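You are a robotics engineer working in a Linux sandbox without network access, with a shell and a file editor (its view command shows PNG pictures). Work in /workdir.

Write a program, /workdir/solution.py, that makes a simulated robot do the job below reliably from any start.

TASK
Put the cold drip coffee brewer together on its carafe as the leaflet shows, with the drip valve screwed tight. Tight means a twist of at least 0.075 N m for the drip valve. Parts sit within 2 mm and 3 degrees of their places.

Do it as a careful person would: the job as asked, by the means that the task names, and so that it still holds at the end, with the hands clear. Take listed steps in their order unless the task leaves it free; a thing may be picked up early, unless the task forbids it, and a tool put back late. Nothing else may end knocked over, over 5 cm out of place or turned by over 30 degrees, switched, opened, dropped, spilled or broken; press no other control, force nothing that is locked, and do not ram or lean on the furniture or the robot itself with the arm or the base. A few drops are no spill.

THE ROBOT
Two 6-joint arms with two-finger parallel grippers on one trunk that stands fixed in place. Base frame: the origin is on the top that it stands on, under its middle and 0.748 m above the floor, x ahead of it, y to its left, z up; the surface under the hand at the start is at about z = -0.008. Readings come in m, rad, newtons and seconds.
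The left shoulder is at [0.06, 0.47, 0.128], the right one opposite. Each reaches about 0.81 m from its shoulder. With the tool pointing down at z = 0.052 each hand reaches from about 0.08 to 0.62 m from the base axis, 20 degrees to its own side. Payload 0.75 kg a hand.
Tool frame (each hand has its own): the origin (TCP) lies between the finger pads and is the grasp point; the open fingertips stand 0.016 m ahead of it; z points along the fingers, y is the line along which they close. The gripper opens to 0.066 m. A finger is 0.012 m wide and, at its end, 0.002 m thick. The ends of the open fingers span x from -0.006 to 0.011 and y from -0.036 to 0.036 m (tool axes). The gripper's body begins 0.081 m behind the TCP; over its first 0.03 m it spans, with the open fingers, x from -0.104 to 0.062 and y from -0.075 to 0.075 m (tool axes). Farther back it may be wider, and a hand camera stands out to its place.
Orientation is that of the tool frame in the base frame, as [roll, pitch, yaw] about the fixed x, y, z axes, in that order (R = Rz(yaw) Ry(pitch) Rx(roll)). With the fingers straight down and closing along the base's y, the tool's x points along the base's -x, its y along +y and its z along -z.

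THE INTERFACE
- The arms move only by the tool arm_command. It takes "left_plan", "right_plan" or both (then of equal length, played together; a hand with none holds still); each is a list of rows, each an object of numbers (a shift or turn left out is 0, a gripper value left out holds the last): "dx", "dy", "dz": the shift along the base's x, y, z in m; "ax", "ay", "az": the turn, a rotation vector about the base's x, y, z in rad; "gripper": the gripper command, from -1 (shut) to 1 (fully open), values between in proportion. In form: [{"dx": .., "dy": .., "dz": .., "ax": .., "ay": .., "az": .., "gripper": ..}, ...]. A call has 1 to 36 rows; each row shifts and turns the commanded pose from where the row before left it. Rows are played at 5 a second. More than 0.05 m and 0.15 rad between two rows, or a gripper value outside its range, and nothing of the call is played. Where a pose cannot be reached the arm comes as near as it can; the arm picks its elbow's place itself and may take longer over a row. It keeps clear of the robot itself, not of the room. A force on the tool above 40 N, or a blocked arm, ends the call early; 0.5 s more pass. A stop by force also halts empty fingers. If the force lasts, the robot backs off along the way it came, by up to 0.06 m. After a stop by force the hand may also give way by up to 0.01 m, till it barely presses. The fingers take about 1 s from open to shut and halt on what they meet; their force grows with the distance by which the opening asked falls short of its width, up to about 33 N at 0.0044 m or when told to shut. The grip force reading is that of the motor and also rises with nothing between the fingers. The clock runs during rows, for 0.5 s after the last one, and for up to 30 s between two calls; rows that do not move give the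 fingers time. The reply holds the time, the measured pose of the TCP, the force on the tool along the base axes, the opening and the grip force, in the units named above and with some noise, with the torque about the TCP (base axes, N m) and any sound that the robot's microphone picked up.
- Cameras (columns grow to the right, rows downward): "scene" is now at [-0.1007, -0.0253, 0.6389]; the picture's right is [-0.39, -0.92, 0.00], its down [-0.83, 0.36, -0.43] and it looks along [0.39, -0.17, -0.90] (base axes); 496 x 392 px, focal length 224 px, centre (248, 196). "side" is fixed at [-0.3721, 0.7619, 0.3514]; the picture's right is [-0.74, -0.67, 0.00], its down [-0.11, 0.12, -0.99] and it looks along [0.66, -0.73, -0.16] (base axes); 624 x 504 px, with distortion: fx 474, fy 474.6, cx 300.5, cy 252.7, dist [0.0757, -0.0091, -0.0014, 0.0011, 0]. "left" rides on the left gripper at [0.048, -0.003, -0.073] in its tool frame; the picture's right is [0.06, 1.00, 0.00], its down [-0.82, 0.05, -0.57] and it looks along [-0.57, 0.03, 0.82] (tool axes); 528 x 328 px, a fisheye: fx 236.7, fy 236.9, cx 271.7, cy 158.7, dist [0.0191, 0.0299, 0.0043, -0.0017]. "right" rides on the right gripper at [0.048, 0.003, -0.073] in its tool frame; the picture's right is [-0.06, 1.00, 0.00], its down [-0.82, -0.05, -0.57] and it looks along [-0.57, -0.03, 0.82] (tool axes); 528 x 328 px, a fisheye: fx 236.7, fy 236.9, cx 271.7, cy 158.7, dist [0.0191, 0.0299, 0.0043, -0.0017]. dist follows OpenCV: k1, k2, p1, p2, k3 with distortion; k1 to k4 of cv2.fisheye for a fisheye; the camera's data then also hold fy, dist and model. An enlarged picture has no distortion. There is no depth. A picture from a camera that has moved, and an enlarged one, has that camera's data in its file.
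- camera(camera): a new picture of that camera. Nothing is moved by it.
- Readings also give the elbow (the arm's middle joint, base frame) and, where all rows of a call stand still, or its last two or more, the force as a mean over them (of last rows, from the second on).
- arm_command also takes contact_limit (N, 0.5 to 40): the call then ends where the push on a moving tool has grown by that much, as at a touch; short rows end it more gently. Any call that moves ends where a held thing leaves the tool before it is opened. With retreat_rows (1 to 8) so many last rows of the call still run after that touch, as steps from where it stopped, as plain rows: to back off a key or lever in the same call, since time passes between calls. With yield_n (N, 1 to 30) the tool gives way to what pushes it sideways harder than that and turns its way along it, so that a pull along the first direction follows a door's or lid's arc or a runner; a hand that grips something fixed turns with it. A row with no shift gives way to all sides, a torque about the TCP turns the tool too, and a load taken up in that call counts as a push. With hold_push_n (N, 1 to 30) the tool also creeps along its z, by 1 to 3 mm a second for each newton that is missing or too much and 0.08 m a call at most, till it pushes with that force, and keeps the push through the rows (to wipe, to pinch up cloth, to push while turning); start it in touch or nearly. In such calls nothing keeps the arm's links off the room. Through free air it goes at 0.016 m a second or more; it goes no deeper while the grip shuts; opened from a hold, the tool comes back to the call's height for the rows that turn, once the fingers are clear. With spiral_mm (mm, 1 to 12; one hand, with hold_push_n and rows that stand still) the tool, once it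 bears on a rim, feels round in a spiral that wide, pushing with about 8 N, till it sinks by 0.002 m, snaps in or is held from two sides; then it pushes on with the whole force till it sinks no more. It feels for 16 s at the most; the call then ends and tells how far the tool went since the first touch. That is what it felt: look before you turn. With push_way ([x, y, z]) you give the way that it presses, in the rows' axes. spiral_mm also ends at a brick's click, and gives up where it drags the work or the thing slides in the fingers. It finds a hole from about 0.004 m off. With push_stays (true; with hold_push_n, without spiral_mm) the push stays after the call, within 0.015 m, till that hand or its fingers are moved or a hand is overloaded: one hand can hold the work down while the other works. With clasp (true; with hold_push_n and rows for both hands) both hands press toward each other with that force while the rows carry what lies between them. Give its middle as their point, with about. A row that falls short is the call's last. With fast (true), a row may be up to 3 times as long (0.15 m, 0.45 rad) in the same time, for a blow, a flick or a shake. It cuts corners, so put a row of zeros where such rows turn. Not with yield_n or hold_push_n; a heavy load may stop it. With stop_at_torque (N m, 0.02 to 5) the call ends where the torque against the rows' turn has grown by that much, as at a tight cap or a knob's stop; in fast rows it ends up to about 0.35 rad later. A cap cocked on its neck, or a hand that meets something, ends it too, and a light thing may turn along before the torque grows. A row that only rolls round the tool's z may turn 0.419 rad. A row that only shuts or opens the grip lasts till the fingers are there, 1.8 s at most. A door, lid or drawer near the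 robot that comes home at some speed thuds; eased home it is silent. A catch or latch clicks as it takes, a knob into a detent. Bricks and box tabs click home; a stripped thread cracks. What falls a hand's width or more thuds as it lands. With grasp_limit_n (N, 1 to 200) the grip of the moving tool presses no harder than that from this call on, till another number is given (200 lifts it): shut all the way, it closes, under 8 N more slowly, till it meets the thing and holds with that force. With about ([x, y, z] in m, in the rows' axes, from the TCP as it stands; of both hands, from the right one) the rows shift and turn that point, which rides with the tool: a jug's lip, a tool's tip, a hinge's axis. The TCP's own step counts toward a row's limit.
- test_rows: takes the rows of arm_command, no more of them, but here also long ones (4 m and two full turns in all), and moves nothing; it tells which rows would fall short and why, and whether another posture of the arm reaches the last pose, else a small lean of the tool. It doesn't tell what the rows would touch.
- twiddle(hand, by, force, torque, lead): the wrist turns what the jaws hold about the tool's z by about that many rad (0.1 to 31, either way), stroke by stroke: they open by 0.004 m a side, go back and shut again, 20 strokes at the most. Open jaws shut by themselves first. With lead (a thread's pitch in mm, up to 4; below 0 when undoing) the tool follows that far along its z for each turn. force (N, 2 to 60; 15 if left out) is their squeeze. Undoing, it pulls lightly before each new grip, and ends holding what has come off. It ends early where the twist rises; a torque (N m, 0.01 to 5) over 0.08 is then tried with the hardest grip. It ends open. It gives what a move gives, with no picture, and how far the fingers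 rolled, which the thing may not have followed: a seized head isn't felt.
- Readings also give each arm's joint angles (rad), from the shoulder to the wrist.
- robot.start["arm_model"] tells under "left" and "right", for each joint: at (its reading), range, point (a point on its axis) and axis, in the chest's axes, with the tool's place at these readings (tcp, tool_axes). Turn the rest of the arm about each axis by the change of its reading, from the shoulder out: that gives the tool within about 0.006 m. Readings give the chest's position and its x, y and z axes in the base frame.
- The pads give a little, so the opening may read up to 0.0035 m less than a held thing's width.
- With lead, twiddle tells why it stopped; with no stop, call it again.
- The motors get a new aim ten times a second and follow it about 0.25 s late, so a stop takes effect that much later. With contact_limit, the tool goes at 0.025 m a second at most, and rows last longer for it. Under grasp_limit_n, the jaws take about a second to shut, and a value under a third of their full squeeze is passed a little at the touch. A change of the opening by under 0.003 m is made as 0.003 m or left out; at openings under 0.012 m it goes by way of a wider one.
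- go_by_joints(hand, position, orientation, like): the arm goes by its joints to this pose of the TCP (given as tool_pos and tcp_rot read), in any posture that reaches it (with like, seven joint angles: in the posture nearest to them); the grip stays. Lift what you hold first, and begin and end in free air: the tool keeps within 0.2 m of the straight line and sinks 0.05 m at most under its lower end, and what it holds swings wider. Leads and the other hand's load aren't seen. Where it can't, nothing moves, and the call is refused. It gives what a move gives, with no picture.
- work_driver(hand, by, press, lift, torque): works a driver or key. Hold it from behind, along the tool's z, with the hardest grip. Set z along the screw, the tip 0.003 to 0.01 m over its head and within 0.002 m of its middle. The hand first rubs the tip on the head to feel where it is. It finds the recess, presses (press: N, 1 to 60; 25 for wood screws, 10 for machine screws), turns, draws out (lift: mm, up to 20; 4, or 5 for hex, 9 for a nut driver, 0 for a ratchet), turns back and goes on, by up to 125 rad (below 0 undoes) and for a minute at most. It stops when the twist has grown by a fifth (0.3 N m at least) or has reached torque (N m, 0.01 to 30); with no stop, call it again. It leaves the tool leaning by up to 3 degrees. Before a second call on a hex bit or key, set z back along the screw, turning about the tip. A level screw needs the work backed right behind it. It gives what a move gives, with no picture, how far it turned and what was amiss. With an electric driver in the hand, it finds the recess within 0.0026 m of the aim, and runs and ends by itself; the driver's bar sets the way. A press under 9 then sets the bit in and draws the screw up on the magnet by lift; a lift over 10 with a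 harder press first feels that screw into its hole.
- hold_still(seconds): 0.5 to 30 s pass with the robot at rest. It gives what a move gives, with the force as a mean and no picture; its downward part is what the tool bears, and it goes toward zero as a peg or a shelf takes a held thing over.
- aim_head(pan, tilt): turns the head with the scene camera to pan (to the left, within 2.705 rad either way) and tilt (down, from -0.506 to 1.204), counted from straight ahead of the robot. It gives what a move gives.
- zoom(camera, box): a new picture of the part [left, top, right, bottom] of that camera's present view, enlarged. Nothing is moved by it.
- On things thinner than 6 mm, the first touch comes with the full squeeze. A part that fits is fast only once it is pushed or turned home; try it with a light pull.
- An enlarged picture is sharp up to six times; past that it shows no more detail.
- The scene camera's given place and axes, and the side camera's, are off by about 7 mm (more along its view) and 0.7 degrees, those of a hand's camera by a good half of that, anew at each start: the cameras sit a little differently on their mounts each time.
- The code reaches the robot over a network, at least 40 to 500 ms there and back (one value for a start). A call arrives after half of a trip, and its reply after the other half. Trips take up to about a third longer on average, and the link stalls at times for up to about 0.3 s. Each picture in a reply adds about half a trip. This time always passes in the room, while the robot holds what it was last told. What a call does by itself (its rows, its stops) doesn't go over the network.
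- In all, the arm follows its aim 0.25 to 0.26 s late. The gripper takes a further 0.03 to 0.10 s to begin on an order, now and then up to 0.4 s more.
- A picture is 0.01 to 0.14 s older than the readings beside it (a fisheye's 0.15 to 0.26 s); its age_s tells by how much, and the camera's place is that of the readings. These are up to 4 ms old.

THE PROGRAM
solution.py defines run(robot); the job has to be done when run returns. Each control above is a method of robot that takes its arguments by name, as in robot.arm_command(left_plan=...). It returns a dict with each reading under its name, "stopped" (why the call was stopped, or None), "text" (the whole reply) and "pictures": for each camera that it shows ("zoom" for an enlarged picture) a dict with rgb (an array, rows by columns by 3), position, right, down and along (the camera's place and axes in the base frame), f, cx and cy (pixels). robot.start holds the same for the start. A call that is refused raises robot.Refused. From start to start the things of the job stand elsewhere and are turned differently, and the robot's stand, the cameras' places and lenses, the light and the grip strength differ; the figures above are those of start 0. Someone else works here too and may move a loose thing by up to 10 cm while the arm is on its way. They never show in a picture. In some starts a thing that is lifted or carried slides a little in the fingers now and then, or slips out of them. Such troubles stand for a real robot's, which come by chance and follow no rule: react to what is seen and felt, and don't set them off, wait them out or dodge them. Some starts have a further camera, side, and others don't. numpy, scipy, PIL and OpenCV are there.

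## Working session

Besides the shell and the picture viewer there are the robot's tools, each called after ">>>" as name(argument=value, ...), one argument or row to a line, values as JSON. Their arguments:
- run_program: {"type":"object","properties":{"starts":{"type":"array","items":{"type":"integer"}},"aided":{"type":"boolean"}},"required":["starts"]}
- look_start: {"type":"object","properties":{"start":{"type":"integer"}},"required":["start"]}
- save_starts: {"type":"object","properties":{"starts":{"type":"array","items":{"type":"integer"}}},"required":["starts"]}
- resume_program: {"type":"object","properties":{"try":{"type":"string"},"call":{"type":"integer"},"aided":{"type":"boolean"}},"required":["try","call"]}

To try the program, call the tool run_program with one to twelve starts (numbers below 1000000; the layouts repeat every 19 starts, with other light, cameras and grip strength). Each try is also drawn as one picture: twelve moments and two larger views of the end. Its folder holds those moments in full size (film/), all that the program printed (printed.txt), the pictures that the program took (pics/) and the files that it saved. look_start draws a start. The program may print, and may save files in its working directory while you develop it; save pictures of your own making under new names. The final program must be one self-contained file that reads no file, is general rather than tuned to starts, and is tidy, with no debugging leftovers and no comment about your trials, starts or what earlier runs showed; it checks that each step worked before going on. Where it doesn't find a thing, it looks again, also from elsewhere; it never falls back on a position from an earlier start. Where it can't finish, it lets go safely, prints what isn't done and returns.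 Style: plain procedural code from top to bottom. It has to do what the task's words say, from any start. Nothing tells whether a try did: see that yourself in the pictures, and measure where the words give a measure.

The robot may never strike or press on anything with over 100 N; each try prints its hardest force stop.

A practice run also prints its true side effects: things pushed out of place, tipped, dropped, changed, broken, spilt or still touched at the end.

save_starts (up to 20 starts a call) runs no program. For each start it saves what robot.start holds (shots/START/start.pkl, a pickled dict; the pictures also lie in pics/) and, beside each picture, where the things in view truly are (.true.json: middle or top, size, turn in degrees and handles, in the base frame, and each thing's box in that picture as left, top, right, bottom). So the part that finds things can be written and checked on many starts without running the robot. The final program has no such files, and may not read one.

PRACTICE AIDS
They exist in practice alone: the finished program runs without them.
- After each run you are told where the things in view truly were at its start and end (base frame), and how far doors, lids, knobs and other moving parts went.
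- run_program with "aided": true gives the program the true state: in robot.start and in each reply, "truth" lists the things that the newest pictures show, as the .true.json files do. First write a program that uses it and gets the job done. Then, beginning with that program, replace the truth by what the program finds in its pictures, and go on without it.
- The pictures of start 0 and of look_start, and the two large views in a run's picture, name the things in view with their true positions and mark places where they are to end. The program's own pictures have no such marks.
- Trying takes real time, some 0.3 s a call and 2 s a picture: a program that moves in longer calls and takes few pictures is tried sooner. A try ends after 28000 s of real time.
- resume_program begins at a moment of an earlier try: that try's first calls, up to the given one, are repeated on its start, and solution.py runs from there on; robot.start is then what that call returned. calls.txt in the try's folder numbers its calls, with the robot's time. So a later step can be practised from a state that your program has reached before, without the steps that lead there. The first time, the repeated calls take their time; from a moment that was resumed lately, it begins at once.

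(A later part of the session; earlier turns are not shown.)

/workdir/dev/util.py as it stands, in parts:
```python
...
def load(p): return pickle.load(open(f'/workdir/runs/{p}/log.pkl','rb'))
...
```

View /workdir/m0.png

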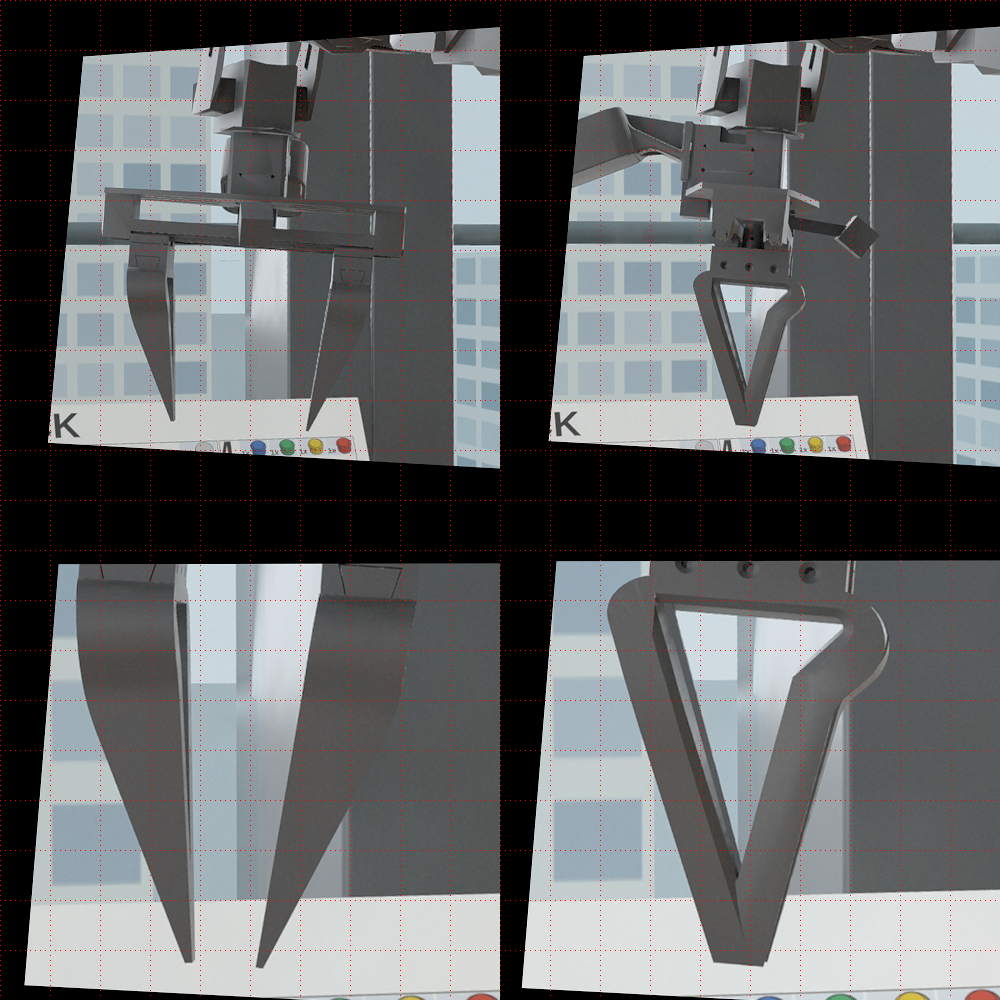

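```bash
cd /workdir && ls -la . dev runs && cat dev/x0.py && cat dev/kin.py && cat dev/util.py
```

```text
.:
total 3384
drwxr-xr-x  7 agent agent    4096 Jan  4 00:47 .
drwxr-xr-x 22 root  root     4096 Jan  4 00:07 ..
drwxr-xr-x  2 agent agent    4096 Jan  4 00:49 dev
-rw-r--r--  1 agent agent 1058484 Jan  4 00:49 m0.png
-rw-r--r--  1 agent agent 2367101 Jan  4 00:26 m1.png
drwxr-xr-x  2 agent agent    4096 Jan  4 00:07 pics
drwxr-xr-x 12 agent agent    4096 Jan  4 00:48 runs
drwxr-xr-x 21 agent agent    4096 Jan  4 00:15 shots
-rw-r--r--  1 agent agent     780 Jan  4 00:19 show.py
-rw-r--r--  1 agent agent    2927 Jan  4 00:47 solution.py
drwxr-xr-x  3 agent agent    4096 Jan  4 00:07 start0

dev:
total 330412
drwxr-xr-x 2 agent agent      4096 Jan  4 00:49 .
drwxr-xr-x 7 agent agent      4096 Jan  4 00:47 ..
-rw-r--r-- 1 agent agent 337993139 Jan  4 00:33 items.pkl
-rw-r--r-- 1 agent agent      1179 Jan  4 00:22 kin.py
-rw-r--r-- 1 agent agent      1024 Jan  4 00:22 lag.py
-rw-r--r-- 1 agent agent     39482 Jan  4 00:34 poses.pkl
-rw-r--r-- 1 agent agent     75241 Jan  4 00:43 poses_005_start15.pkl
-rw-r--r-- 1 agent agent     75231 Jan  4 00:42 poses_005_start4.pkl
-rw-r--r-- 1 agent agent     75231 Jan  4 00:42 poses_005_start7.pkl
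-rw-r--r-- 1 agent agent      2915 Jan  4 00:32 refine.py
-rw-r--r-- 1 agent agent      1286 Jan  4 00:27 t1.py
-rw-r--r-- 1 agent agent       346 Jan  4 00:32 t2.py
-rw-r--r-- 1 agent agent       369 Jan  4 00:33 t3.py
-rw-r--r-- 1 agent agent      1105 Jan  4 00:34 t4.py
-rw-r--r-- 1 agent agent      2167 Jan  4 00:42 t5.py
-rw-r--r-- 1 agent agent      1752 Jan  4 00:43 t6.py
-rw-r--r-- 1 agent agent       785 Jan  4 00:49 t7.py
-rw-r--r-- 1 agent agent       775 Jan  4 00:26 util.py
-rw-r--r-- 1 agent agent      9086 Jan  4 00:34 vis.py
-rw-r--r-- 1 agent agent      2107 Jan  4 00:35 x0.py

runs:
total 48
drwxr-xr-x 12 agent agent 4096 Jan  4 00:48 .
drwxr-xr-x  7 agent agent 4096 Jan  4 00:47 ..
drwxr-xr-x  4 agent agent 4096 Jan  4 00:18 002_start0
drwxr-xr-x  4 agent agent 4096 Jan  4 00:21 003_start0
drwxr-xr-x  4 agent agent 4096 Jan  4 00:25 004_start4
drwxr-xr-x  4 agent agent 4096 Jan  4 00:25 004_start6
drwxr-xr-x  4 agent agent 4096 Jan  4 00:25 004_start7
drwxr-xr-x  4 agent agent 4096 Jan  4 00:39 005_start15
drwxr-xr-x  4 agent agent 4096 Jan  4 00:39 005_start4
drwxr-xr-x  4 agent agent 4096 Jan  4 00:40 005_start7
drwxr-xr-x  4 agent agent 4096 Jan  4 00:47 006_start0
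drwxr-xr-x  4 agent agent 4096 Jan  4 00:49 007_start0
import numpy as np, cv2, pickle, time
from scipy.spatial.transform import Rotation as Rot
LOG=[]
class Rec:
    def __init__(s,r): s.r=r; s.start=r.start; s.Refused=r.Refused; LOG.append(('start',{},r.start,''));s.tag=''
    def __getattr__(s,n):
        f=getattr(s.r,n)
        def g(**k):
            t=time.time(); o=f(**k); o['real']=time.time()-t; LOG.append((n,k,o,s.tag)); return o
        return g
def Rof(r,h): return Rot.from_euler('xyz',r[h+'_tcp_rot']).as_matrix()
def down(yaw,lean=0.):
    return (Rot.from_euler('z',yaw)*Rot.from_euler('y',np.pi-lean)).as_matrix()
SH={'left':np.array([.06,.47,.128]),'right':np.array([.06,-.47,.128])}
CMD={}
def go(robot,h,p,R,grip=None,wait=2,step=.04,**k):
    p0,R0=CMD[h]; d=np.array(p)-p0; w=Rot.from_matrix(R@R0.T).as_rotvec()
    n=int(max(1,np.ceil(np.linalg.norm(d)/step),np.ceil(np.linalg.norm(w)/.14)))
    row=dict(zip(['dx','dy','dz','ax','ay','az'],map(float,np.r_[d,w]/n)))
    if grip is not None: row['gripper']=grip
    r=robot.arm_command(**{h+'_plan':[row]*n+[{'dx':0.}]*wait},**k)
    CMD[h]=(np.array(p,float),R)
    0 and print(h,'cmd',np.round(p,4),'err',np.round((np.array(r[h+'_tool_pos'])-p)*1000,1),np.round(np.degrees(Rot.from_matrix(Rof(r,h)@R.T).as_rotvec()),1),'F',r[h+'_wrist_force'],r[h+'_wrist_torque'],'gap',r[h+'_finger_gap'],r['stopped'],r['time_s'])
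    return r
def az(h,p): return np.arctan2(p[1]-SH[h][1],p[0]-SH[h][0])
def proj(pic,P):
    Q=(np.atleast_2d(P)-pic['position'])@np.array([pic['right'],pic['down'],pic['along']]).T
    if pic.get('model')=='fisheye':
        r=np.hypot(Q[:,0],Q[:,1])+1e-12;t=np.arctan2(r,Q[:,2]);k=pic['dist']
        s=t*(1+k[0]*t**2+k[1]*t**4+k[2]*t**6+k[3]*t**8)/r
    else: s=1/Q[:,2]
    return np.c_[pic['cx']+pic['f']*Q[:,0]*s,pic['cy']+pic.get('fy',pic['f'])*Q[:,1]*s]
def zoom_at(robot,cam,pic,c,rad):
    u,v=proj(pic,c)[0];w=pic['f']*rad/np.linalg.norm(np.array(c)-pic['position'])
    H,W=pic['rgb'].shape[:2]
    try: return robot.zoom(camera=cam,box=[int(max(0,u-w)),int(max(0,v-w)),int(min(W,u+w)),int(min(H,v+w))])
    except robot.Refused as e: print('refused',e)
import numpy as np
from scipy.spatial.transform import Rotation as Rot
SHOULDER={'left':np.array([.06,.47,.1278]),'right':np.array([.06,-.47,.1278])}
UPPER,UPPER_LEAN,FORE,HAND=0.3059,0.1962,0.3,0.1998
def rot(v): return Rot.from_rotvec(v).as_matrix()
def rot_y(a): return rot([0,a,0])
def rot_z(a): return rot([0,0,a])
def fk(h,q):
    R=rot_z(q[0]); p=SHOULDER[h]+R@rot_y(q[1]+UPPER_LEAN)[:,2]*UPPER
    R=R@rot_y(q[1]+q[2]); p=p+R[:,2]*FORE
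    R=R@rot_z(q[3])@rot_y(q[4])@rot_z(q[5])
    return p+R[:,2]*HAND,R
def ik(h,p,R):
    w=np.asarray(p)-R[:,2]*HAND-SHOULDER[h]
    d=min(np.linalg.norm(w),UPPER+FORE-1e-6)
    q0=np.arctan2(w[1],w[0])
    bend=np.arccos((d*d-UPPER**2-FORE**2)/(2*UPPER*FORE))
    up=np.arctan2(np.hypot(w[0],w[1]),w[2])-np.arctan2(FORE*np.sin(bend),UPPER+FORE*np.cos(bend))
    W=(rot_z(q0)@rot_y(up+bend)).T@R
    return np.array([q0,up-UPPER_LEAN,bend+UPPER_LEAN,np.arctan2(W[1,2],W[0,2]),np.arccos(np.clip(W[2,2],-1,1)),np.arctan2(W[2,1],-W[2,0])])
def jac(h,q):
    p,R=fk(h,q);J=np.zeros((6,6))
    for i in range(6):
        e=q.copy();e[i]+=1e-6;p2,R2=fk(h,e);J[:3,i]=(p2-p)/1e-6;J[3:,i]=Rot.from_matrix(R2@R.T).as_rotvec()/1e-6
    return J
import pickle,cv2,numpy as np,glob
N=['glass carafe','wooden collar','grounds basket','mesh filter','drip spreader','drip tank','wooden tank lid','drip valve']
def load(p): return pickle.load(open(f'/workdir/runs/{p}/log.pkl','rb'))
def sheet(ims,cols,name='/workdir/m0.png',size=None):
    if size: ims=[cv2.resize(i,None,fx=size/max(i.shape[:2]),fy=size/max(i.shape[:2]),interpolation=cv2.INTER_AREA if size<max(i.shape[:2]) else cv2.INTER_CUBIC) for i in ims]
    H=max(i.shape[0] for i in ims);W=max(i.shape[1] for i in ims);rows=-(-len(ims)//cols)
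    o=np.zeros((rows*H,cols*W,3),np.uint8)
    for k,i in enumerate(ims):
        if i.ndim==2: i=np.dstack([i]*3)
        o[k//cols*H:k//cols*H+i.shape[0],k%cols*W:k%cols*W+i.shape[1]]=i
    cv2.imwrite(name,o[:,:,::-1])
```

```bash
cd /workdir && cat dev/vis.py && cat dev/t1.py
```

```text
import cv2, numpy as np
from scipy.spatial.transform import Rotation
MM=0.001
SOLID={
 'collar':[[(24.15,0),(30.4,0),(32.2,1.8),(32.2,9),(41,9),(41,22),(40,23),(32.85,23),(31.65,21.8),(31.65,14),(25.15,14),(24.15,13),(24.15,0)]],
 'basket':[[(0,0),(21.4,0),(23.35,1.9),(23.35,40),(27,40),(27,42.1),(23.35,42.1),(23.35,52),(21.25,52),(20.3,50.9),(20.3,3),(0,3)]],
 'filter':[[(0,0),(18.5,0),(19.6,0.9),(19.6,2.9),(1.95,2.9),(1.95,28.5),(6,29),(6.5,29.8),(6.5,38.6),(6.2,39.5),(5,40),(0,40)]],
 'spreader':[[(0,0),(18.5,0),(19.7,1.2),(19.7,6),(24.5,6),(24.5,17),(21.4,17),(21.4,8),(0,8)]],
 'lid':[[(3.8,0),(25.9,0),(27.3,1.4),(27.3,6.9),(31,6.9),(31,11.9),(30,13),(12,13),(12,25),(11,26),(5.5,26),(3.8,24),(3.8,0)]],
 'valve':[[(0,0),(2,0),(3,2),(3,85),(9,85),(10.55,85.7),(11,87),(11,101.2),(10.35,102.3),(8.9,103),(0,103)]],
 'stand':[[(0,0),(28,0),(28,12),(10.95,12),(10.95,45),(0,45)]],
 'tank':[[(4,33.4),(7,33.4),(7,50.1),(5.65,50.1),(4,47.6),(4,33.4)],[(31.01,2.2),(31.1,2.2),(31.1,12.1),(31.01,12.1),(31.01,2.2)]],
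 'carafe':[],
}
GLASS={
 'carafe':[[(0,0),(38,0),(43,5.6),(43,51.2),(36,69),(36,84.2),(34.5,85),(33,84.2),(33,68.5),(39.9,50.9),(39.9,8.6),(0,8.6)]],
 'tank':[[(31,12.01),(31,106),(27.85,106)],[(31,93.5)],[(31,92)],[(27.85,36.1)]],
}
SMOOTH={'carafe':[(0,i) for i in (2,3,4,8,9)],'filter':[(0,i) for i in range(5,11)],'valve':[(0,i) for i in range(4,10)],'tank':[(2,0),(0,0)],'stand':[(0,3)],'basket':[(0,4)]}
def rot(v): return Rotation.from_rotvec(v).as_matrix()
def rotvec(R): return Rotation.from_matrix(R).as_rotvec()
def frame(p=(0,0,0),R=np.eye(3)):
    T=np.eye(4);T[:3,:3]=R;T[:3,3]=p;return T
def apply(T,P): return P@T[:3,:3].T+T[:3,3]
inv=np.linalg.inv
def nudge(T,shift,turn=(0,0,0)): return frame(T[:3,3]+shift,rot(turn)@T[:3,:3])
def make_view(pic):
    im=cv2.GaussianBlur(np.sqrt(pic['rgb'].astype(np.float32)+10)*22,(0,0),0.8)
    grey=im.mean(2,keepdims=True);im=grey+(im-grey)*2.5
    v=dict(pic,image=im,pose=frame(pic['position'],Rotation.from_matrix(np.array([pic['right'],pic['down'],pic['along']]).T).as_matrix()))
    v['clear']=np.ones(im.shape[:2],np.uint8)
    return v
def project(view,Q):
    if view.get('model')=='fisheye':
        r=np.hypot(Q[...,0],Q[...,1])+1e-12;t=np.arctan2(r,Q[...,2]);k=view['dist']
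        s=t*(1+k[0]*t**2+k[1]*t**4+k[2]*t**6+k[3]*t**8)/r
        s=np.where(t>1.25,1e5,s)
    else: s=1/np.maximum(Q[...,2],1e-3)
    return np.stack([view['cx']-.5+view['f']*Q[...,0]*s,view['cy']-.5+view.get('fy',view['f'])*Q[...,1]*s],-1)
def outline(name,eye,piece=0.008):
    """pieces (n,4,3) in part frame, probes (n,3), ids"""
    pts,probes,ids=[],[],[]
    rho,az=np.hypot(eye[0],eye[1]),np.arctan2(eye[1],eye[0])
    for k,prof in enumerate(SOLID.get(name,[])+GLASS.get(name,[])):
        prof=np.array(prof,float)*MM
        d=np.diff(prof,axis=0);L=np.linalg.norm(d,axis=1);nrm=np.c_[d[:,1],-d[:,0]]/L[:,None]
        closed=len(prof)>2 and np.allclose(prof[0],prof[-1])
        for i,(r,z) in enumerate(prof[:len(prof)-closed]):
            if r==0 or (i and L[i-1]<.0003): continue
            out=sum(nrm[j] for j in (i-1,i) if (j>=0 or closed) and j<len(nrm))+np.zeros(2)
            n=int(np.clip(2*np.pi*r/piece,10,28))
            a=az+(np.arange(n*4)+.5).reshape(n,4)*np.pi/2/n;m=a.mean(1)
            if (k,i) in SMOOTH.get(name,[]):
                facing=nrm[[i-1,i]]@np.array([rho*np.cos(m-az)-r,eye[2]-z+0*m]);fold=(facing.prod(0)<0)&(i>0)
                a,m,n=a[fold],m[fold],fold.sum()
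            pts.append(np.stack([r*np.cos(a),r*np.sin(a),z+0*a],-1))
            r2,z2=prof[i]+out*5e-5
            probes.append(np.c_[r2*np.cos(m),r2*np.sin(m),z2+0*m]);ids+=[(k,i,0.)]*n
        for i,(nr,nz) in enumerate(nrm):
            if abs(nr)<.3 or L[i]<.0025: continue
            c=(nr*prof[i,0]+nz*(prof[i,1]-eye[2]))/(nr*rho)
            if abs(c)>.98: continue
            n=int(np.ceil(L[i]/piece*1.5));t=(np.arange(n*4)+.5).reshape(n,4)/(4*n)
            r,z=prof[i,0]+t*d[i,0],prof[i,1]+t*d[i,1]
            for a in (az+np.arccos(c),az-np.arccos(c)):
                P=np.stack([r*np.cos(a),r*np.sin(a),z],-1);pts.append(P)
                probes.append(P.mean(1)+1e-4*np.array([nr*np.cos(a),nr*np.sin(a),nz]));ids+=[(k,i,x) for x in t.mean(1)]
    return np.concatenate(pts),np.concatenate(probes),np.array(ids)
def hidden_by(name,eye,P):
    hid=np.zeros(len(P),bool);D=eye-P
    with np.errstate(all='ignore'):
      for prof in SOLID.get(name,[]):
        prof=np.array(prof,float)*MM
        for (r0,z0),(r1,z1) in zip(prof[:-1],prof[1:]):
            if z0==z1:
                t=(z0-P[:,2])/D[:,2];r=np.hypot(P[:,0]+t*D[:,0],P[:,1]+t*D[:,1])
                hid|=(t>0)&(t<1)&((r-r0)*(r-r1)<0)
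                continue
            s=(r1-r0)/(z1-z0);u=r0+s*(P[:,2]-z0);w=s*D[:,2]
            a=D[:,0]**2+D[:,1]**2-w*w;b=P[:,0]*D[:,0]+P[:,1]*D[:,1]-u*w;c=P[:,0]**2+P[:,1]**2-u*u
            root=np.sqrt(b*b-a*c)
            for t in ((-b+root)/a,(-b-root)/a):
                z=P[:,2]+t*D[:,2];hid|=(t>0)&(t<1)&((z-z0)*(z-z1)<0)
    return hid
def visible_edges(view,things):
    out=[];H,W=view['clear'].shape
    for name,T in things:
        P,probe,ids=outline(name,inv(T)[:3,3])
        probe=apply(T,probe);uv=project(view,apply(T,P))
        ok=((uv>3)&(uv<(W-4,H-4))).all((1,2))&(np.linalg.norm(uv[:,0]-uv[:,-1],axis=1)>.7)
        px=np.clip(np.round(uv),0,(W-1,H-1)).astype(int)
        ok&=view['clear'][px[...,1],px[...,0]].all(1)
        for other,U in things:
            B=inv(U);ok[ok]=~hidden_by(other,B[:3,3],apply(B,probe[ok]))
        out.append((P[ok],ids[ok]))
    return out
def normals(uv):
    t=np.gradient(uv,axis=1);t/=np.linalg.norm(t,axis=2,keepdims=True)+1e-9
    return np.stack([t[...,1],-t[...,0]],-1)
def edge_peaks(view,uv,reach):
    s=np.arange(-reach-1,reach+1.01,.5)
    at=uv[:,:,None,:]+normals(uv)[:,:,None,:]*s[:,None]
    prof=cv2.remap(view['image'],at.reshape(-1,len(s),2).astype(np.float32),None,cv2.INTER_CUBIC,borderMode=cv2.BORDER_REPLICATE).reshape(len(uv),-1,len(s),3).mean(1)
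    g=np.linalg.norm(prof[:,2:]-prof[:,:-2],axis=2)
    a,b,c=g[:,:-2],g[:,1:-1],g[:,2:]
    peak=(b>a)&(b>=c)
    off=s[2:-2]+.25*np.clip((a-c)/np.minimum(a+c-2*b,-1e-6),-1,1)
    return off,peak*b*b/(b*b+16)
def fit(layout,sigma,widths=(8,6,4,3,2,1.5,1,.8,.8),x=None,dbg=None):
    sigma=np.array(sigma,float);x=np.zeros(len(sigma)) if x is None else np.array(x,float)
    for width in widths:
        now=layout(x);moved=[layout(x+e*1e-5) for e in np.eye(len(x))]
        J,OFF,STR,WHO,UV,ID=[],[],[],[],[],[]
        for i,(view,things) in enumerate(now):
            for j,(P,ids) in enumerate(visible_edges(view,things)):
                if not len(P): continue
                uv=project(view,apply(things[j][1],P));nr=normals(uv)
                J.append(np.stack([((project(view,apply(m[i][1][j][1],P))-uv)*nr).sum(2).mean(1) for m in moved],1)*1e5)
                o,s=edge_peaks(view,uv,np.ceil(3*width+1));OFF.append(o);STR.append(s);WHO+=[(i,j)]*len(P);UV.append(uv);ID.append(ids)
        J,OFF,STR=map(np.concatenate,(J,OFF,STR));dx=np.zeros(len(x))
        for _ in range(12):
            w=STR*np.exp(-.5*((OFF-(J@dx)[:,None])/width)**2);tot=w.sum(1)+1e-9
            aim=(w*OFF).sum(1)/tot;trust=tot/(tot+.3)
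            H=J.T@(J*trust[:,None])/width**2+np.diag(sigma**-2.)
            dx=np.linalg.solve(H,J.T@(trust*aim)/width**2-x/sigma**2)
        x=x+dx
    WHO=np.array(WHO);m=w.max(1)
    score={k:m[(WHO==k).all(1)].mean() for k in set(map(tuple,WHO))}
    if dbg is not None: dbg.update(uv=np.concatenate(UV),who=WHO,m=m,J=J,res=aim-J@dx,trust=trust,ids=np.concatenate(ID),cov=inv(H))
    return x,score
def draw(view,things,dbg=None,i=0,scale=1):
    im=cv2.resize(view['rgb'],None,fx=scale,fy=scale,interpolation=cv2.INTER_CUBIC)
    for (name,T),(P,ids) in zip(things,visible_edges(view,things)):
        if not len(P): continue
        uv=project(view,apply(T,P));o,s=edge_peaks(view,uv,3);m=(s*np.exp(-.5*o**2)).max(1)
        for q,g in zip(uv,m):
            for p in q[1:3]: cv2.circle(im,tuple(int(c) for c in np.round(((p+.5)*scale-.5)*16)),12,(0,255,0) if g>.4 else (255,0,0),-1,cv2.LINE_AA,4)
    return im
def edge_maps(view,shrink,blur):
    im=cv2.GaussianBlur(cv2.resize(view['image'],None,fx=1/shrink,fy=1/shrink,interpolation=cv2.INTER_AREA),(0,0),.6)
    gx,gy=cv2.Sobel(im,-1,1,0)/8,cv2.Sobel(im,-1,0,1)/8
    xx,yy,xy=(gx*gx).sum(2),(gy*gy).sum(2),(gx*gy).sum(2)
    norm=cv2.dilate(xx+yy,np.ones((3,3)))+25
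    return cv2.GaussianBlur(np.dstack([(xx-yy)/norm,2*xy/norm]),(0,0),blur)
def scan(view,maps,shrink,things,shifts):
    """score of things moved by each camera-frame shift"""
    P=np.concatenate([apply(T,P[:,[0,3]]) for (n,T),(P,_) in zip(things,visible_edges(view,things))])
    if len(P)<5: return np.zeros(len(shifts))
    uv=project(view,P);nr=normals(uv)[:,0]
    at=(project(view,P[:,0][None]*.5+P[:,1][None]*.5+shifts[:,None])+.5)/shrink-.5
    m=cv2.remap(maps,at.astype(np.float32),None,cv2.INTER_LINEAR)
    return (m[...,0]*(nr[:,0]**2-nr[:,1]**2)+m[...,1]*2*nr[:,0]*nr[:,1]).mean(1)
from util import *
from vis import *
import sys,time
np.set_printoptions(suppress=True,linewidth=200,precision=1)
def short(n): return n.split()[-1]
def truth(tr): return {short(t['name']):frame([t['centre'][0],t['centre'][1],t['foot_top_z'][0]]) for t in tr if t['name'] in N+['valve stand']}
def single(v,name,T,prior=True):
    Tc=inv(v['pose']);d=apply(Tc,T[:3,3])[2]
    shrink=max(1,v['f']/d*.001)
    g=np.mgrid[-25:26,-25:26,-8:9:8].reshape(3,-1).T*.001
    sc=scan(v,edge_maps(v,shrink,1.),shrink,[(name,Tc@T)],g@Tc[:3,:3].T)
    T=nudge(T,g[sc.argmax()])
    lay=lambda x:[(v,[(name,Tc@nudge(T,x[:3],[x[3],x[4],0]))])]
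    dbg={};x,s=fit(lay,[.01]*3+[.06]*2,widths=np.r_[np.geomspace(1.5*shrink,1,6),1,1],dbg=dbg)
    return lay(x)[0][1],np.r_[x[:3]+g[sc.argmax()],x[3:]],s[0,0],dbg
if __name__=='__main__':
  L=load(sys.argv[1]);T=truth(L[0][2]['truth']);ims=[]
  for n,k,o,t in L:
    if n=='zoom' and k['camera'] in('left','right'):
        v=make_view(o['pictures']['zoom']);t0=time.time()
        nm=short(t).replace('valve','stand')
        th,x,s,dbg=single(v,nm,T[nm])
        print(nm,k['camera'],x[:3]*1000,np.degrees(x[3:]),round(s,2),np.degrees(np.sqrt(np.diag(dbg['cov']))[3:]),round(time.time()-t0,2))
        ims.append(draw(v,th))
  sheet(ims[::2]+ims[1:2],3)
```

```bash
cd /workdir && cat dev/t5.py && cat dev/t6.py && cat dev/lag.py
```

```text
from t1 import *
def tool(o,h): return frame(o[h+'_tool_pos'],Rotation.from_euler('xyz',o[h+'_tcp_rot']).as_matrix())
def campose(v,T,C0,c,span):
    Ci=inv(C0);things=[(m,Ci@U) for m,U in T.items()]
    P=np.concatenate([apply(U,P[:,[0,3]]) for (n,U),(P,_) in zip(things,visible_edges(v,things))])
    if len(P)<50: return C0,0
    P=P[::max(1,len(P)//200)];nr=normals(project(v,P))[:,0];cc=apply(Ci,c)
    g=np.radians(np.mgrid[-span:span+.1:.8,-span:span+.1:.8,-span:span+.1:1.5].reshape(3,-1).T);Rs=rot(g)
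    maps=edge_maps(v,2,1.2);sc=[]
    for R in np.array_split(Rs,len(Rs)//4000+1):
        at=(project(v,((P.mean(1)-cc)@R.transpose(0,2,1)+cc).astype('f4'))+.5)/2-.5
        m=cv2.remap(maps,at.astype('f4'),None,cv2.INTER_LINEAR)
        sc.append((m[...,0]*(nr[:,0]**2-nr[:,1]**2)+m[...,1]*2*nr[:,0]*nr[:,1]).mean(1))
    R=Rs[np.concatenate(sc).argmax()]
    C0=inv(frame(cc,R)@frame(-cc)@Ci)
    C=lambda x:frame(c+x[:3],rot(x[3:]))@frame(-c)@C0
    lay=lambda x:[(v,[(m,inv(C(x))@U) for m,U in T.items()])]
    x,sc=fit(lay,[.01]*3+[.05]*3,widths=[5,4,3,3,2,2,1.5,1,1,.8])
    return C(x),sum(s>.55 for s in sc.values())*(np.mean(list(sc.values()))>.55)
if __name__=='__main__':
 for run in sys.argv[1:]:
  OUT={}
  L=load(run);T=truth(L[0][2]['truth']);T.pop('valve')
  for h in ('right','left'):
    rec=[]
    for n,k,o,t in L:
        if n=='arm_command': last=o
        if n=='camera' and k['camera']==h: rec.append((last,o['pictures'][h]))
    med=np.percentile([p['rgb'].mean(2) for _,p in rec],70,axis=0);clear=cv2.erode((med>95).astype('u1'),np.ones((7,7)))
    Es=[]
    for last,p in rec:
        v=make_view(p);v['clear']=clear;K=tool(last,h);M=inv(K)@v['pose']
        E0=np.eye(4) if len(Es)<3 else frame(np.median(Es,0)[:3],rot(np.median(Es,0)[3:]))
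        C,n=campose(v,T,K@E0@M,K[:3,3],13 if len(Es)<3 else 9)
        E=inv(K)@C@inv(M)
        if n>=3: Es.append(np.r_[E[:3,3],rotvec(E[:3,:3])]);OUT.setdefault(h,[]).append((K,C,M,n,{k:v for k,v in last.items() if k.startswith(h)}))
    print(run,h,len(Es),len(rec),np.mean(Es,0)*([1000]*3+[57.3]*3),np.std(Es,0)*([1000]*3+[57.3]*3))
  pickle.dump(OUT,open(f'poses_{run}.pkl','wb'))
from t1 import *
from kin import fk,ik,jac,SHOULDER
from scipy.optimize import least_squares
def grav(q):
    a=q[1]+.196;b=q[1]+q[2];_,R=fk('right',np.r_[0,q[1:]]);c=R[0,2]
    return np.array([0,.9*np.sin(a)+.5*np.sin(b)+.1*c,.5*np.sin(b)+.1*c,0,.1*c,0])
TERMS={'off':(6,.1),'tool':(6,.02),'base':(3,.02),'baser':(2,.03),'sag':(2,.03),'gain':(6,.05),'back':(6,.02),'sin':(12,.05)}
def model(x,h,K,q,ex,use):
    d={};i=0
    for k in TERMS:
        n=TERMS[k][0]
        if k in use: d[k]=x[i:i+n];i+=n
        else: d[k]=np.zeros(n)
    dq=d['off']+np.r_[0,d['sag'],0,0,0]*grav(q)+d['gain']*(q-[q[0]*0,0,1.5,0,1.5,0])+d['back']*ex+d['sin'][:6]*np.sin(q)+d['sin'][6:]*np.cos(q)
    p,R=fk(h,q+dq)
    return frame(d['base']+SHOULDER[h],rot(np.r_[d['baser'],0]))@frame(p-SHOULDER[h],R)@frame(d['tool'][:3],rot(d['tool'][3:]))
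def solve(h,D,use):
    sig=np.concatenate([[TERMS[k][1]]*TERMS[k][0] for k in TERMS if k in use])
    Q=[ik(h,K[:3,3],K[:3,:3]) for K,*_ in D];S=np.sign(np.diff(Q,axis=0,prepend=0))
    def res(x):
        o=[]
        for (K,C,M,n,r),q,s in zip(D,Q,S):
            E=inv(model(x,h,K,q,s,use))@C@inv(M);o.append(np.r_[E[:3,3]*1000,rotvec(E[:3,:3])*57.3])
        return np.array(o)
    r=least_squares(lambda x:np.r_[(res(x)/[1,1,1,.25,.25,.25]).ravel(),x/sig],sig*0,loss='soft_l1',x_scale=sig,max_nfev=15)
    return r.x,res(r.x),np.array(Q)
if __name__=='__main__':
 for f in sorted(glob.glob('poses_005*')):
  for h,D in pickle.load(open(f,'rb')).items():
    for use in (['off','tool'],['off','tool','base'],['off','tool','base','baser','sag'],['off','tool','base','baser','sag','gain']):
        x,r,Q=solve(h,D,use);print(f[10:-4],h,len(use),np.round(np.median(abs(r),0)*1.48,2).tolist(),(x*1000).round().astype(int))
import pickle,sys
from kin import *
np.set_printoptions(suppress=True,linewidth=200,precision=1)
def Rof(r,h): return Rot.from_euler('xyz',r[h+'_tcp_rot']).as_matrix()
def series(f,h):
    L=pickle.load(open(f,'rb'))
    s=L[0][2];p=np.array(s[h+'_tool_pos']);R=Rof(s,h);out=[]
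    qp=ik(h,p,R)
    for n,k,o,t in L:
        if n!='arm_command' or h+'_plan' not in k: continue
        for r in k[h+'_plan']:
            p=p+[r.get(a,0) for a in('dx','dy','dz')];R=rot([r.get(a,0) for a in('ax','ay','az')])@R
        qc=ik(h,p,R);qm=ik(h,o[h+'_tool_pos'],Rof(o,h));qj=np.delete(o[h+'_joint angles'],2)
        if h=='left': qj=qj*[-1,1,1,-1,1,-1]
        tau=jac(h,qm).T@np.r_[o[h+'_wrist_force'],o[h+'_wrist_torque']]
        out.append((qc,qm,qj,qm-qp,tau));qp=qm
    return np.array(out)
if __name__=='__main__':
    for qc,qm,qj,dq,tau in series(sys.argv[1],sys.argv[2]):
        print('dq',' '.join('%6.1f'%x for x in dq*1000),'| lag',' '.join('%5.1f'%x for x in (qc-qm)*1000),'| tau',' '.join('%5.2f'%x for x in tau))
```

View /workdir/start0/pics/000_scene.png

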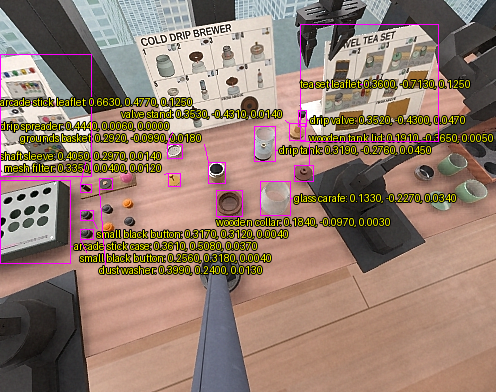

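View /workdir/start0/pics/000_side.png

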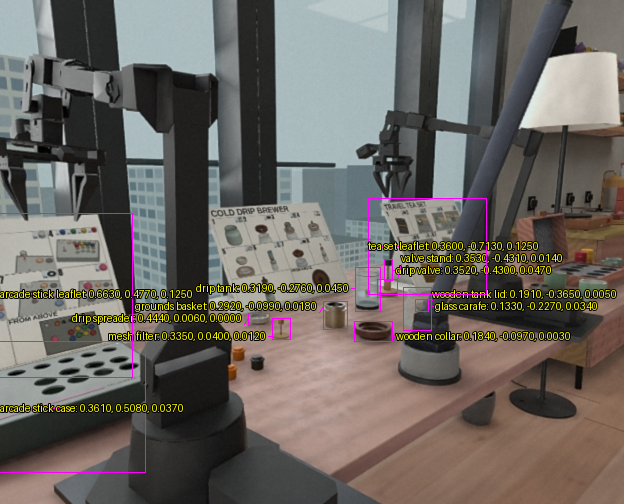

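```bash
cd /workdir/dev && rm items.pkl; cat t7.py; python -c "
from util import *
L=load('007_start0')
for n,k,o,t in L:
    if n in('zoom','camera'):
        p=list(o['pictures'].values())[0];print(n,k,t,p['f'],p['cx'],p['cy'],p['rgb'].shape)
    elif n=='arm_command': print(o['right_finger_gap'],o['left_finger_gap'])
L=load('006_start0')
for n,k,o,t in L:
    if n in('zoom','camera'):
        p=list(o['pictures'].values())[0];print(n,k,t,p['f'],p['cx'],p['cy'],p['rgb'].shape)
    elif n=='arm_command': print(o['right_finger_gap'],o['left_finger_gap'])
print(L[0][2]['text'][:1500])
"
```

```text
from util import *
from x0 import proj
L=load('007_start0');ims=[];hz=[]
for n,k,o,t in L:
    if n=='arm_command': last=o
    if n=='zoom' and k['camera']=='side':
        p=o['pictures']['zoom'];c=np.array(last['left_tool_pos'])
        d=c-p['position'];r=np.cross(d,[0,0,1]);r/=np.linalg.norm(r);s=.0002 if len(ims)%2 else .0005
        a,b=np.meshgrid(np.arange(-250,250)*s,np.arange(400,-100,-1)*s)
        uv=proj(p,c+a.reshape(-1,1)*r+b.reshape(-1,1)*[0,0,1]).reshape(500,500,2).astype('f4')
        im=(255*(cv2.remap(p['rgb'],uv,None,cv2.INTER_CUBIC)/255)**.6).astype('u1');im[::50,::5]=(255,0,0);im[::5,::50]=(255,0,0);ims.append(im)
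    elif n=='zoom':
        p=o['pictures']['zoom'];hz.append((255*(p['rgb']/255)**.6).astype('u1'))
sheet([ims[0],ims[4],ims[3],ims[5]],2)
0.0659 0.0659
zoom {'camera': 'side', 'box': [0, 93, 127, 234]}  1719.7 1145.0 568.0 (503, 624, 3)
zoom {'camera': 'side', 'box': [31, 171, 89, 229]}  4164.9 2386.6 704.5 (503, 624, 3)
0.0659 0.0127
zoom {'camera': 'side', 'box': [0, 93, 128, 234]}  1719.7 1145.0 568.0 (503, 624, 3)
zoom {'camera': 'side', 'box': [31, 171, 90, 229]}  4164.9 2382.3 704.5 (503, 624, 3)
0.0659 0.0127
zoom {'camera': 'side', 'box': [0, 93, 128, 234]}  1719.7 1145.0 568.0 (503, 624, 3)
zoom {'camera': 'side', 'box': [31, 171, 90, 230]}  4095.8 2348.0 692.8 (503, 624, 3)
0.0659 0.0127
0.0659 0.0659
zoom {'camera': 'left', 'box': [150, 20, 390, 260]}  425.7 268.2 311.1 (528, 528, 3)
0.0659 0.0429
zoom {'camera': 'left', 'box': [150, 20, 390, 260]}  425.7 268.2 311.1 (528, 528, 3)
0.0659 0.023
zoom {'camera': 'left', 'box': [150, 20, 390, 260]}  425.7 268.2 311.1 (528, 528, 3)
0.0659 0.0101
zoom {'camera': 'left', 'box': [150, 20, 390, 260]}  425.7 268.2 311.1 (528, 528, 3)
0.0659 0.0
zoom {'camera': 'left', 'box': [150, 20, 390, 260]}  425.7 268.2 311.1 (528, 528, 3)
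camera {'camera': 'left'}  236.7 271.7 158.7 (328, 528, 3)
0.0659 0.0
0.0659 0.0
zoom {'camera': 'right', 'box': [150, 20, 390, 260]}  425.7 268.2 311.1 (528, 528, 3)
0.0429 0.0
zoom {'camera': 'right', 'box': [150, 20, 390, 260]}  425.7 268.2 311.1 (528, 528, 3)
0.023 0.0
zoom {'camera': 'right', 'box': [150, 20, 390, 260]}  425.7 268.2 311.1 (528, 528, 3)
0.0101 0.0
zoom {'camera': 'right', 'box': [150, 20, 390, 260]}  425.7 268.2 311.1 (528, 528, 3)
0.0 0.0
zoom {'camera': 'right', 'box': [150, 20, 390, 260]}  425.7 268.2 311.1 (528, 528, 3)
camera {'camera': 'right'}  236.7 271.7 158.7 (328, 528, 3)
0.0659 0.0659
zoom {'camera': 'side', 'box': [90, 94, 228, 231]}  1759.5 830.9 581.8 (503, 624, 3)
zoom {'camera': 'side', 'box': [132, 168, 189, 225]}  4212.3 1546.9 746.2 (503, 624, 3)
0.0659 0.0127
zoom {'camera': 'side', 'box': [90, 94, 228, 232]}  1747.0 827.3 577.7 (503, 624, 3)
zoom {'camera': 'side', 'box': [132, 168, 189, 225]}  4212.3 1546.9 746.2 (503, 624, 3)
0.0659 0.0127
zoom {'camera': 'side', 'box': [90, 94, 228, 232]}  1747.0 827.3 577.7 (503, 624, 3)
zoom {'camera': 'side', 'box': [132, 168, 189, 226]}  4135.8 1524.5 732.6 (503, 624, 3)
0.0659 0.0127
0.0659 0.0655
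zoom {'camera': 'left', 'box': [150, 20, 390, 260]}  425.7 268.2 311.1 (528, 528, 3)
0.0659 0.0426
zoom {'camera': 'left', 'box': [150, 20, 390, 260]}  425.7 268.2 311.1 (528, 528, 3)
0.0659 0.0226
zoom {'camera': 'left', 'box': [150, 20, 390, 260]}  425.7 268.2 311.1 (528, 528, 3)
0.0659 0.0091
zoom {'camera': 'left', 'box': [150, 20, 390, 260]}  425.7 268.2 311.1 (528, 528, 3)
0.0659 0.0
zoom {'camera': 'left', 'box': [150, 20, 390, 260]}  425.7 268.2 311.1 (528, 528, 3)
camera {'camera': 'left'}  236.7 271.7 158.7 (328, 528, 3)
0.0659 0.0
0.0659 0.0
zoom {'camera': 'right', 'box': [150, 20, 390, 260]}  425.7 268.2 311.1 (528, 528, 3)
0.0429 0.0
zoom {'camera': 'right', 'box': [150, 20, 390, 260]}  425.7 268.2 311.1 (528, 528, 3)
0.023 0.0
zoom {'camera': 'right', 'box': [150, 20, 390, 260]}  425.7 268.2 311.1 (528, 528, 3)
0.0101 0.0
zoom {'camera': 'right', 'box': [150, 20, 390, 260]}  425.7 268.2 311.1 (528, 528, 3)
0.0 0.0
zoom {'camera': 'right', 'box': [150, 20, 390, 260]}  425.7 268.2 311.1 (528, 528, 3)
camera {'camera': 'right'}  236.7 271.7 158.7 (328, 528, 3)
time_s: 0.0
left_tool_pos: [0.3967, 0.4692, 0.292]
left_tcp_rot: [3.14, -0.012, -3.141]
left_wrist_force: [-0.4, 0.0, -0.4]
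left_wrist_torque: [0.01, -0.05, 0.0]
left_finger_gap: 0.0659
left_gripper_force: 0.0
left_joint angles: [0.003, -0.047, 0.0, 1.412, -0.002, 1.791, 0.002]
left_elbow: [0.1062, 0.4698, 0.4299]
right_tool_pos: [0.3356, -0.4139, 0.2972]
right_tcp_rot: [-3.139, -0.009, -3.141]
right_wrist_force: [-0.1, 0.0, -0.2]
right_wrist_torque: [0.0, -0.03, 0.0]
right_finger_gap: 0.0659
right_gripper_force: 0.0
right_joint angles: [0.202, -0.227, 0.0, 1.587, -0.002, 1.792, 0.201]
right_elbow: [0.05, -0.472, 0.434]
chest position: [0.0001, -0.0, 0.1278]
chest axes: [[1.0, -0.0004, 0.0], [0.0004, 1.0, 0.0], [0.0, 0.0, 1.0]]
head pan, tilt: [-0.403, 1.129]
```

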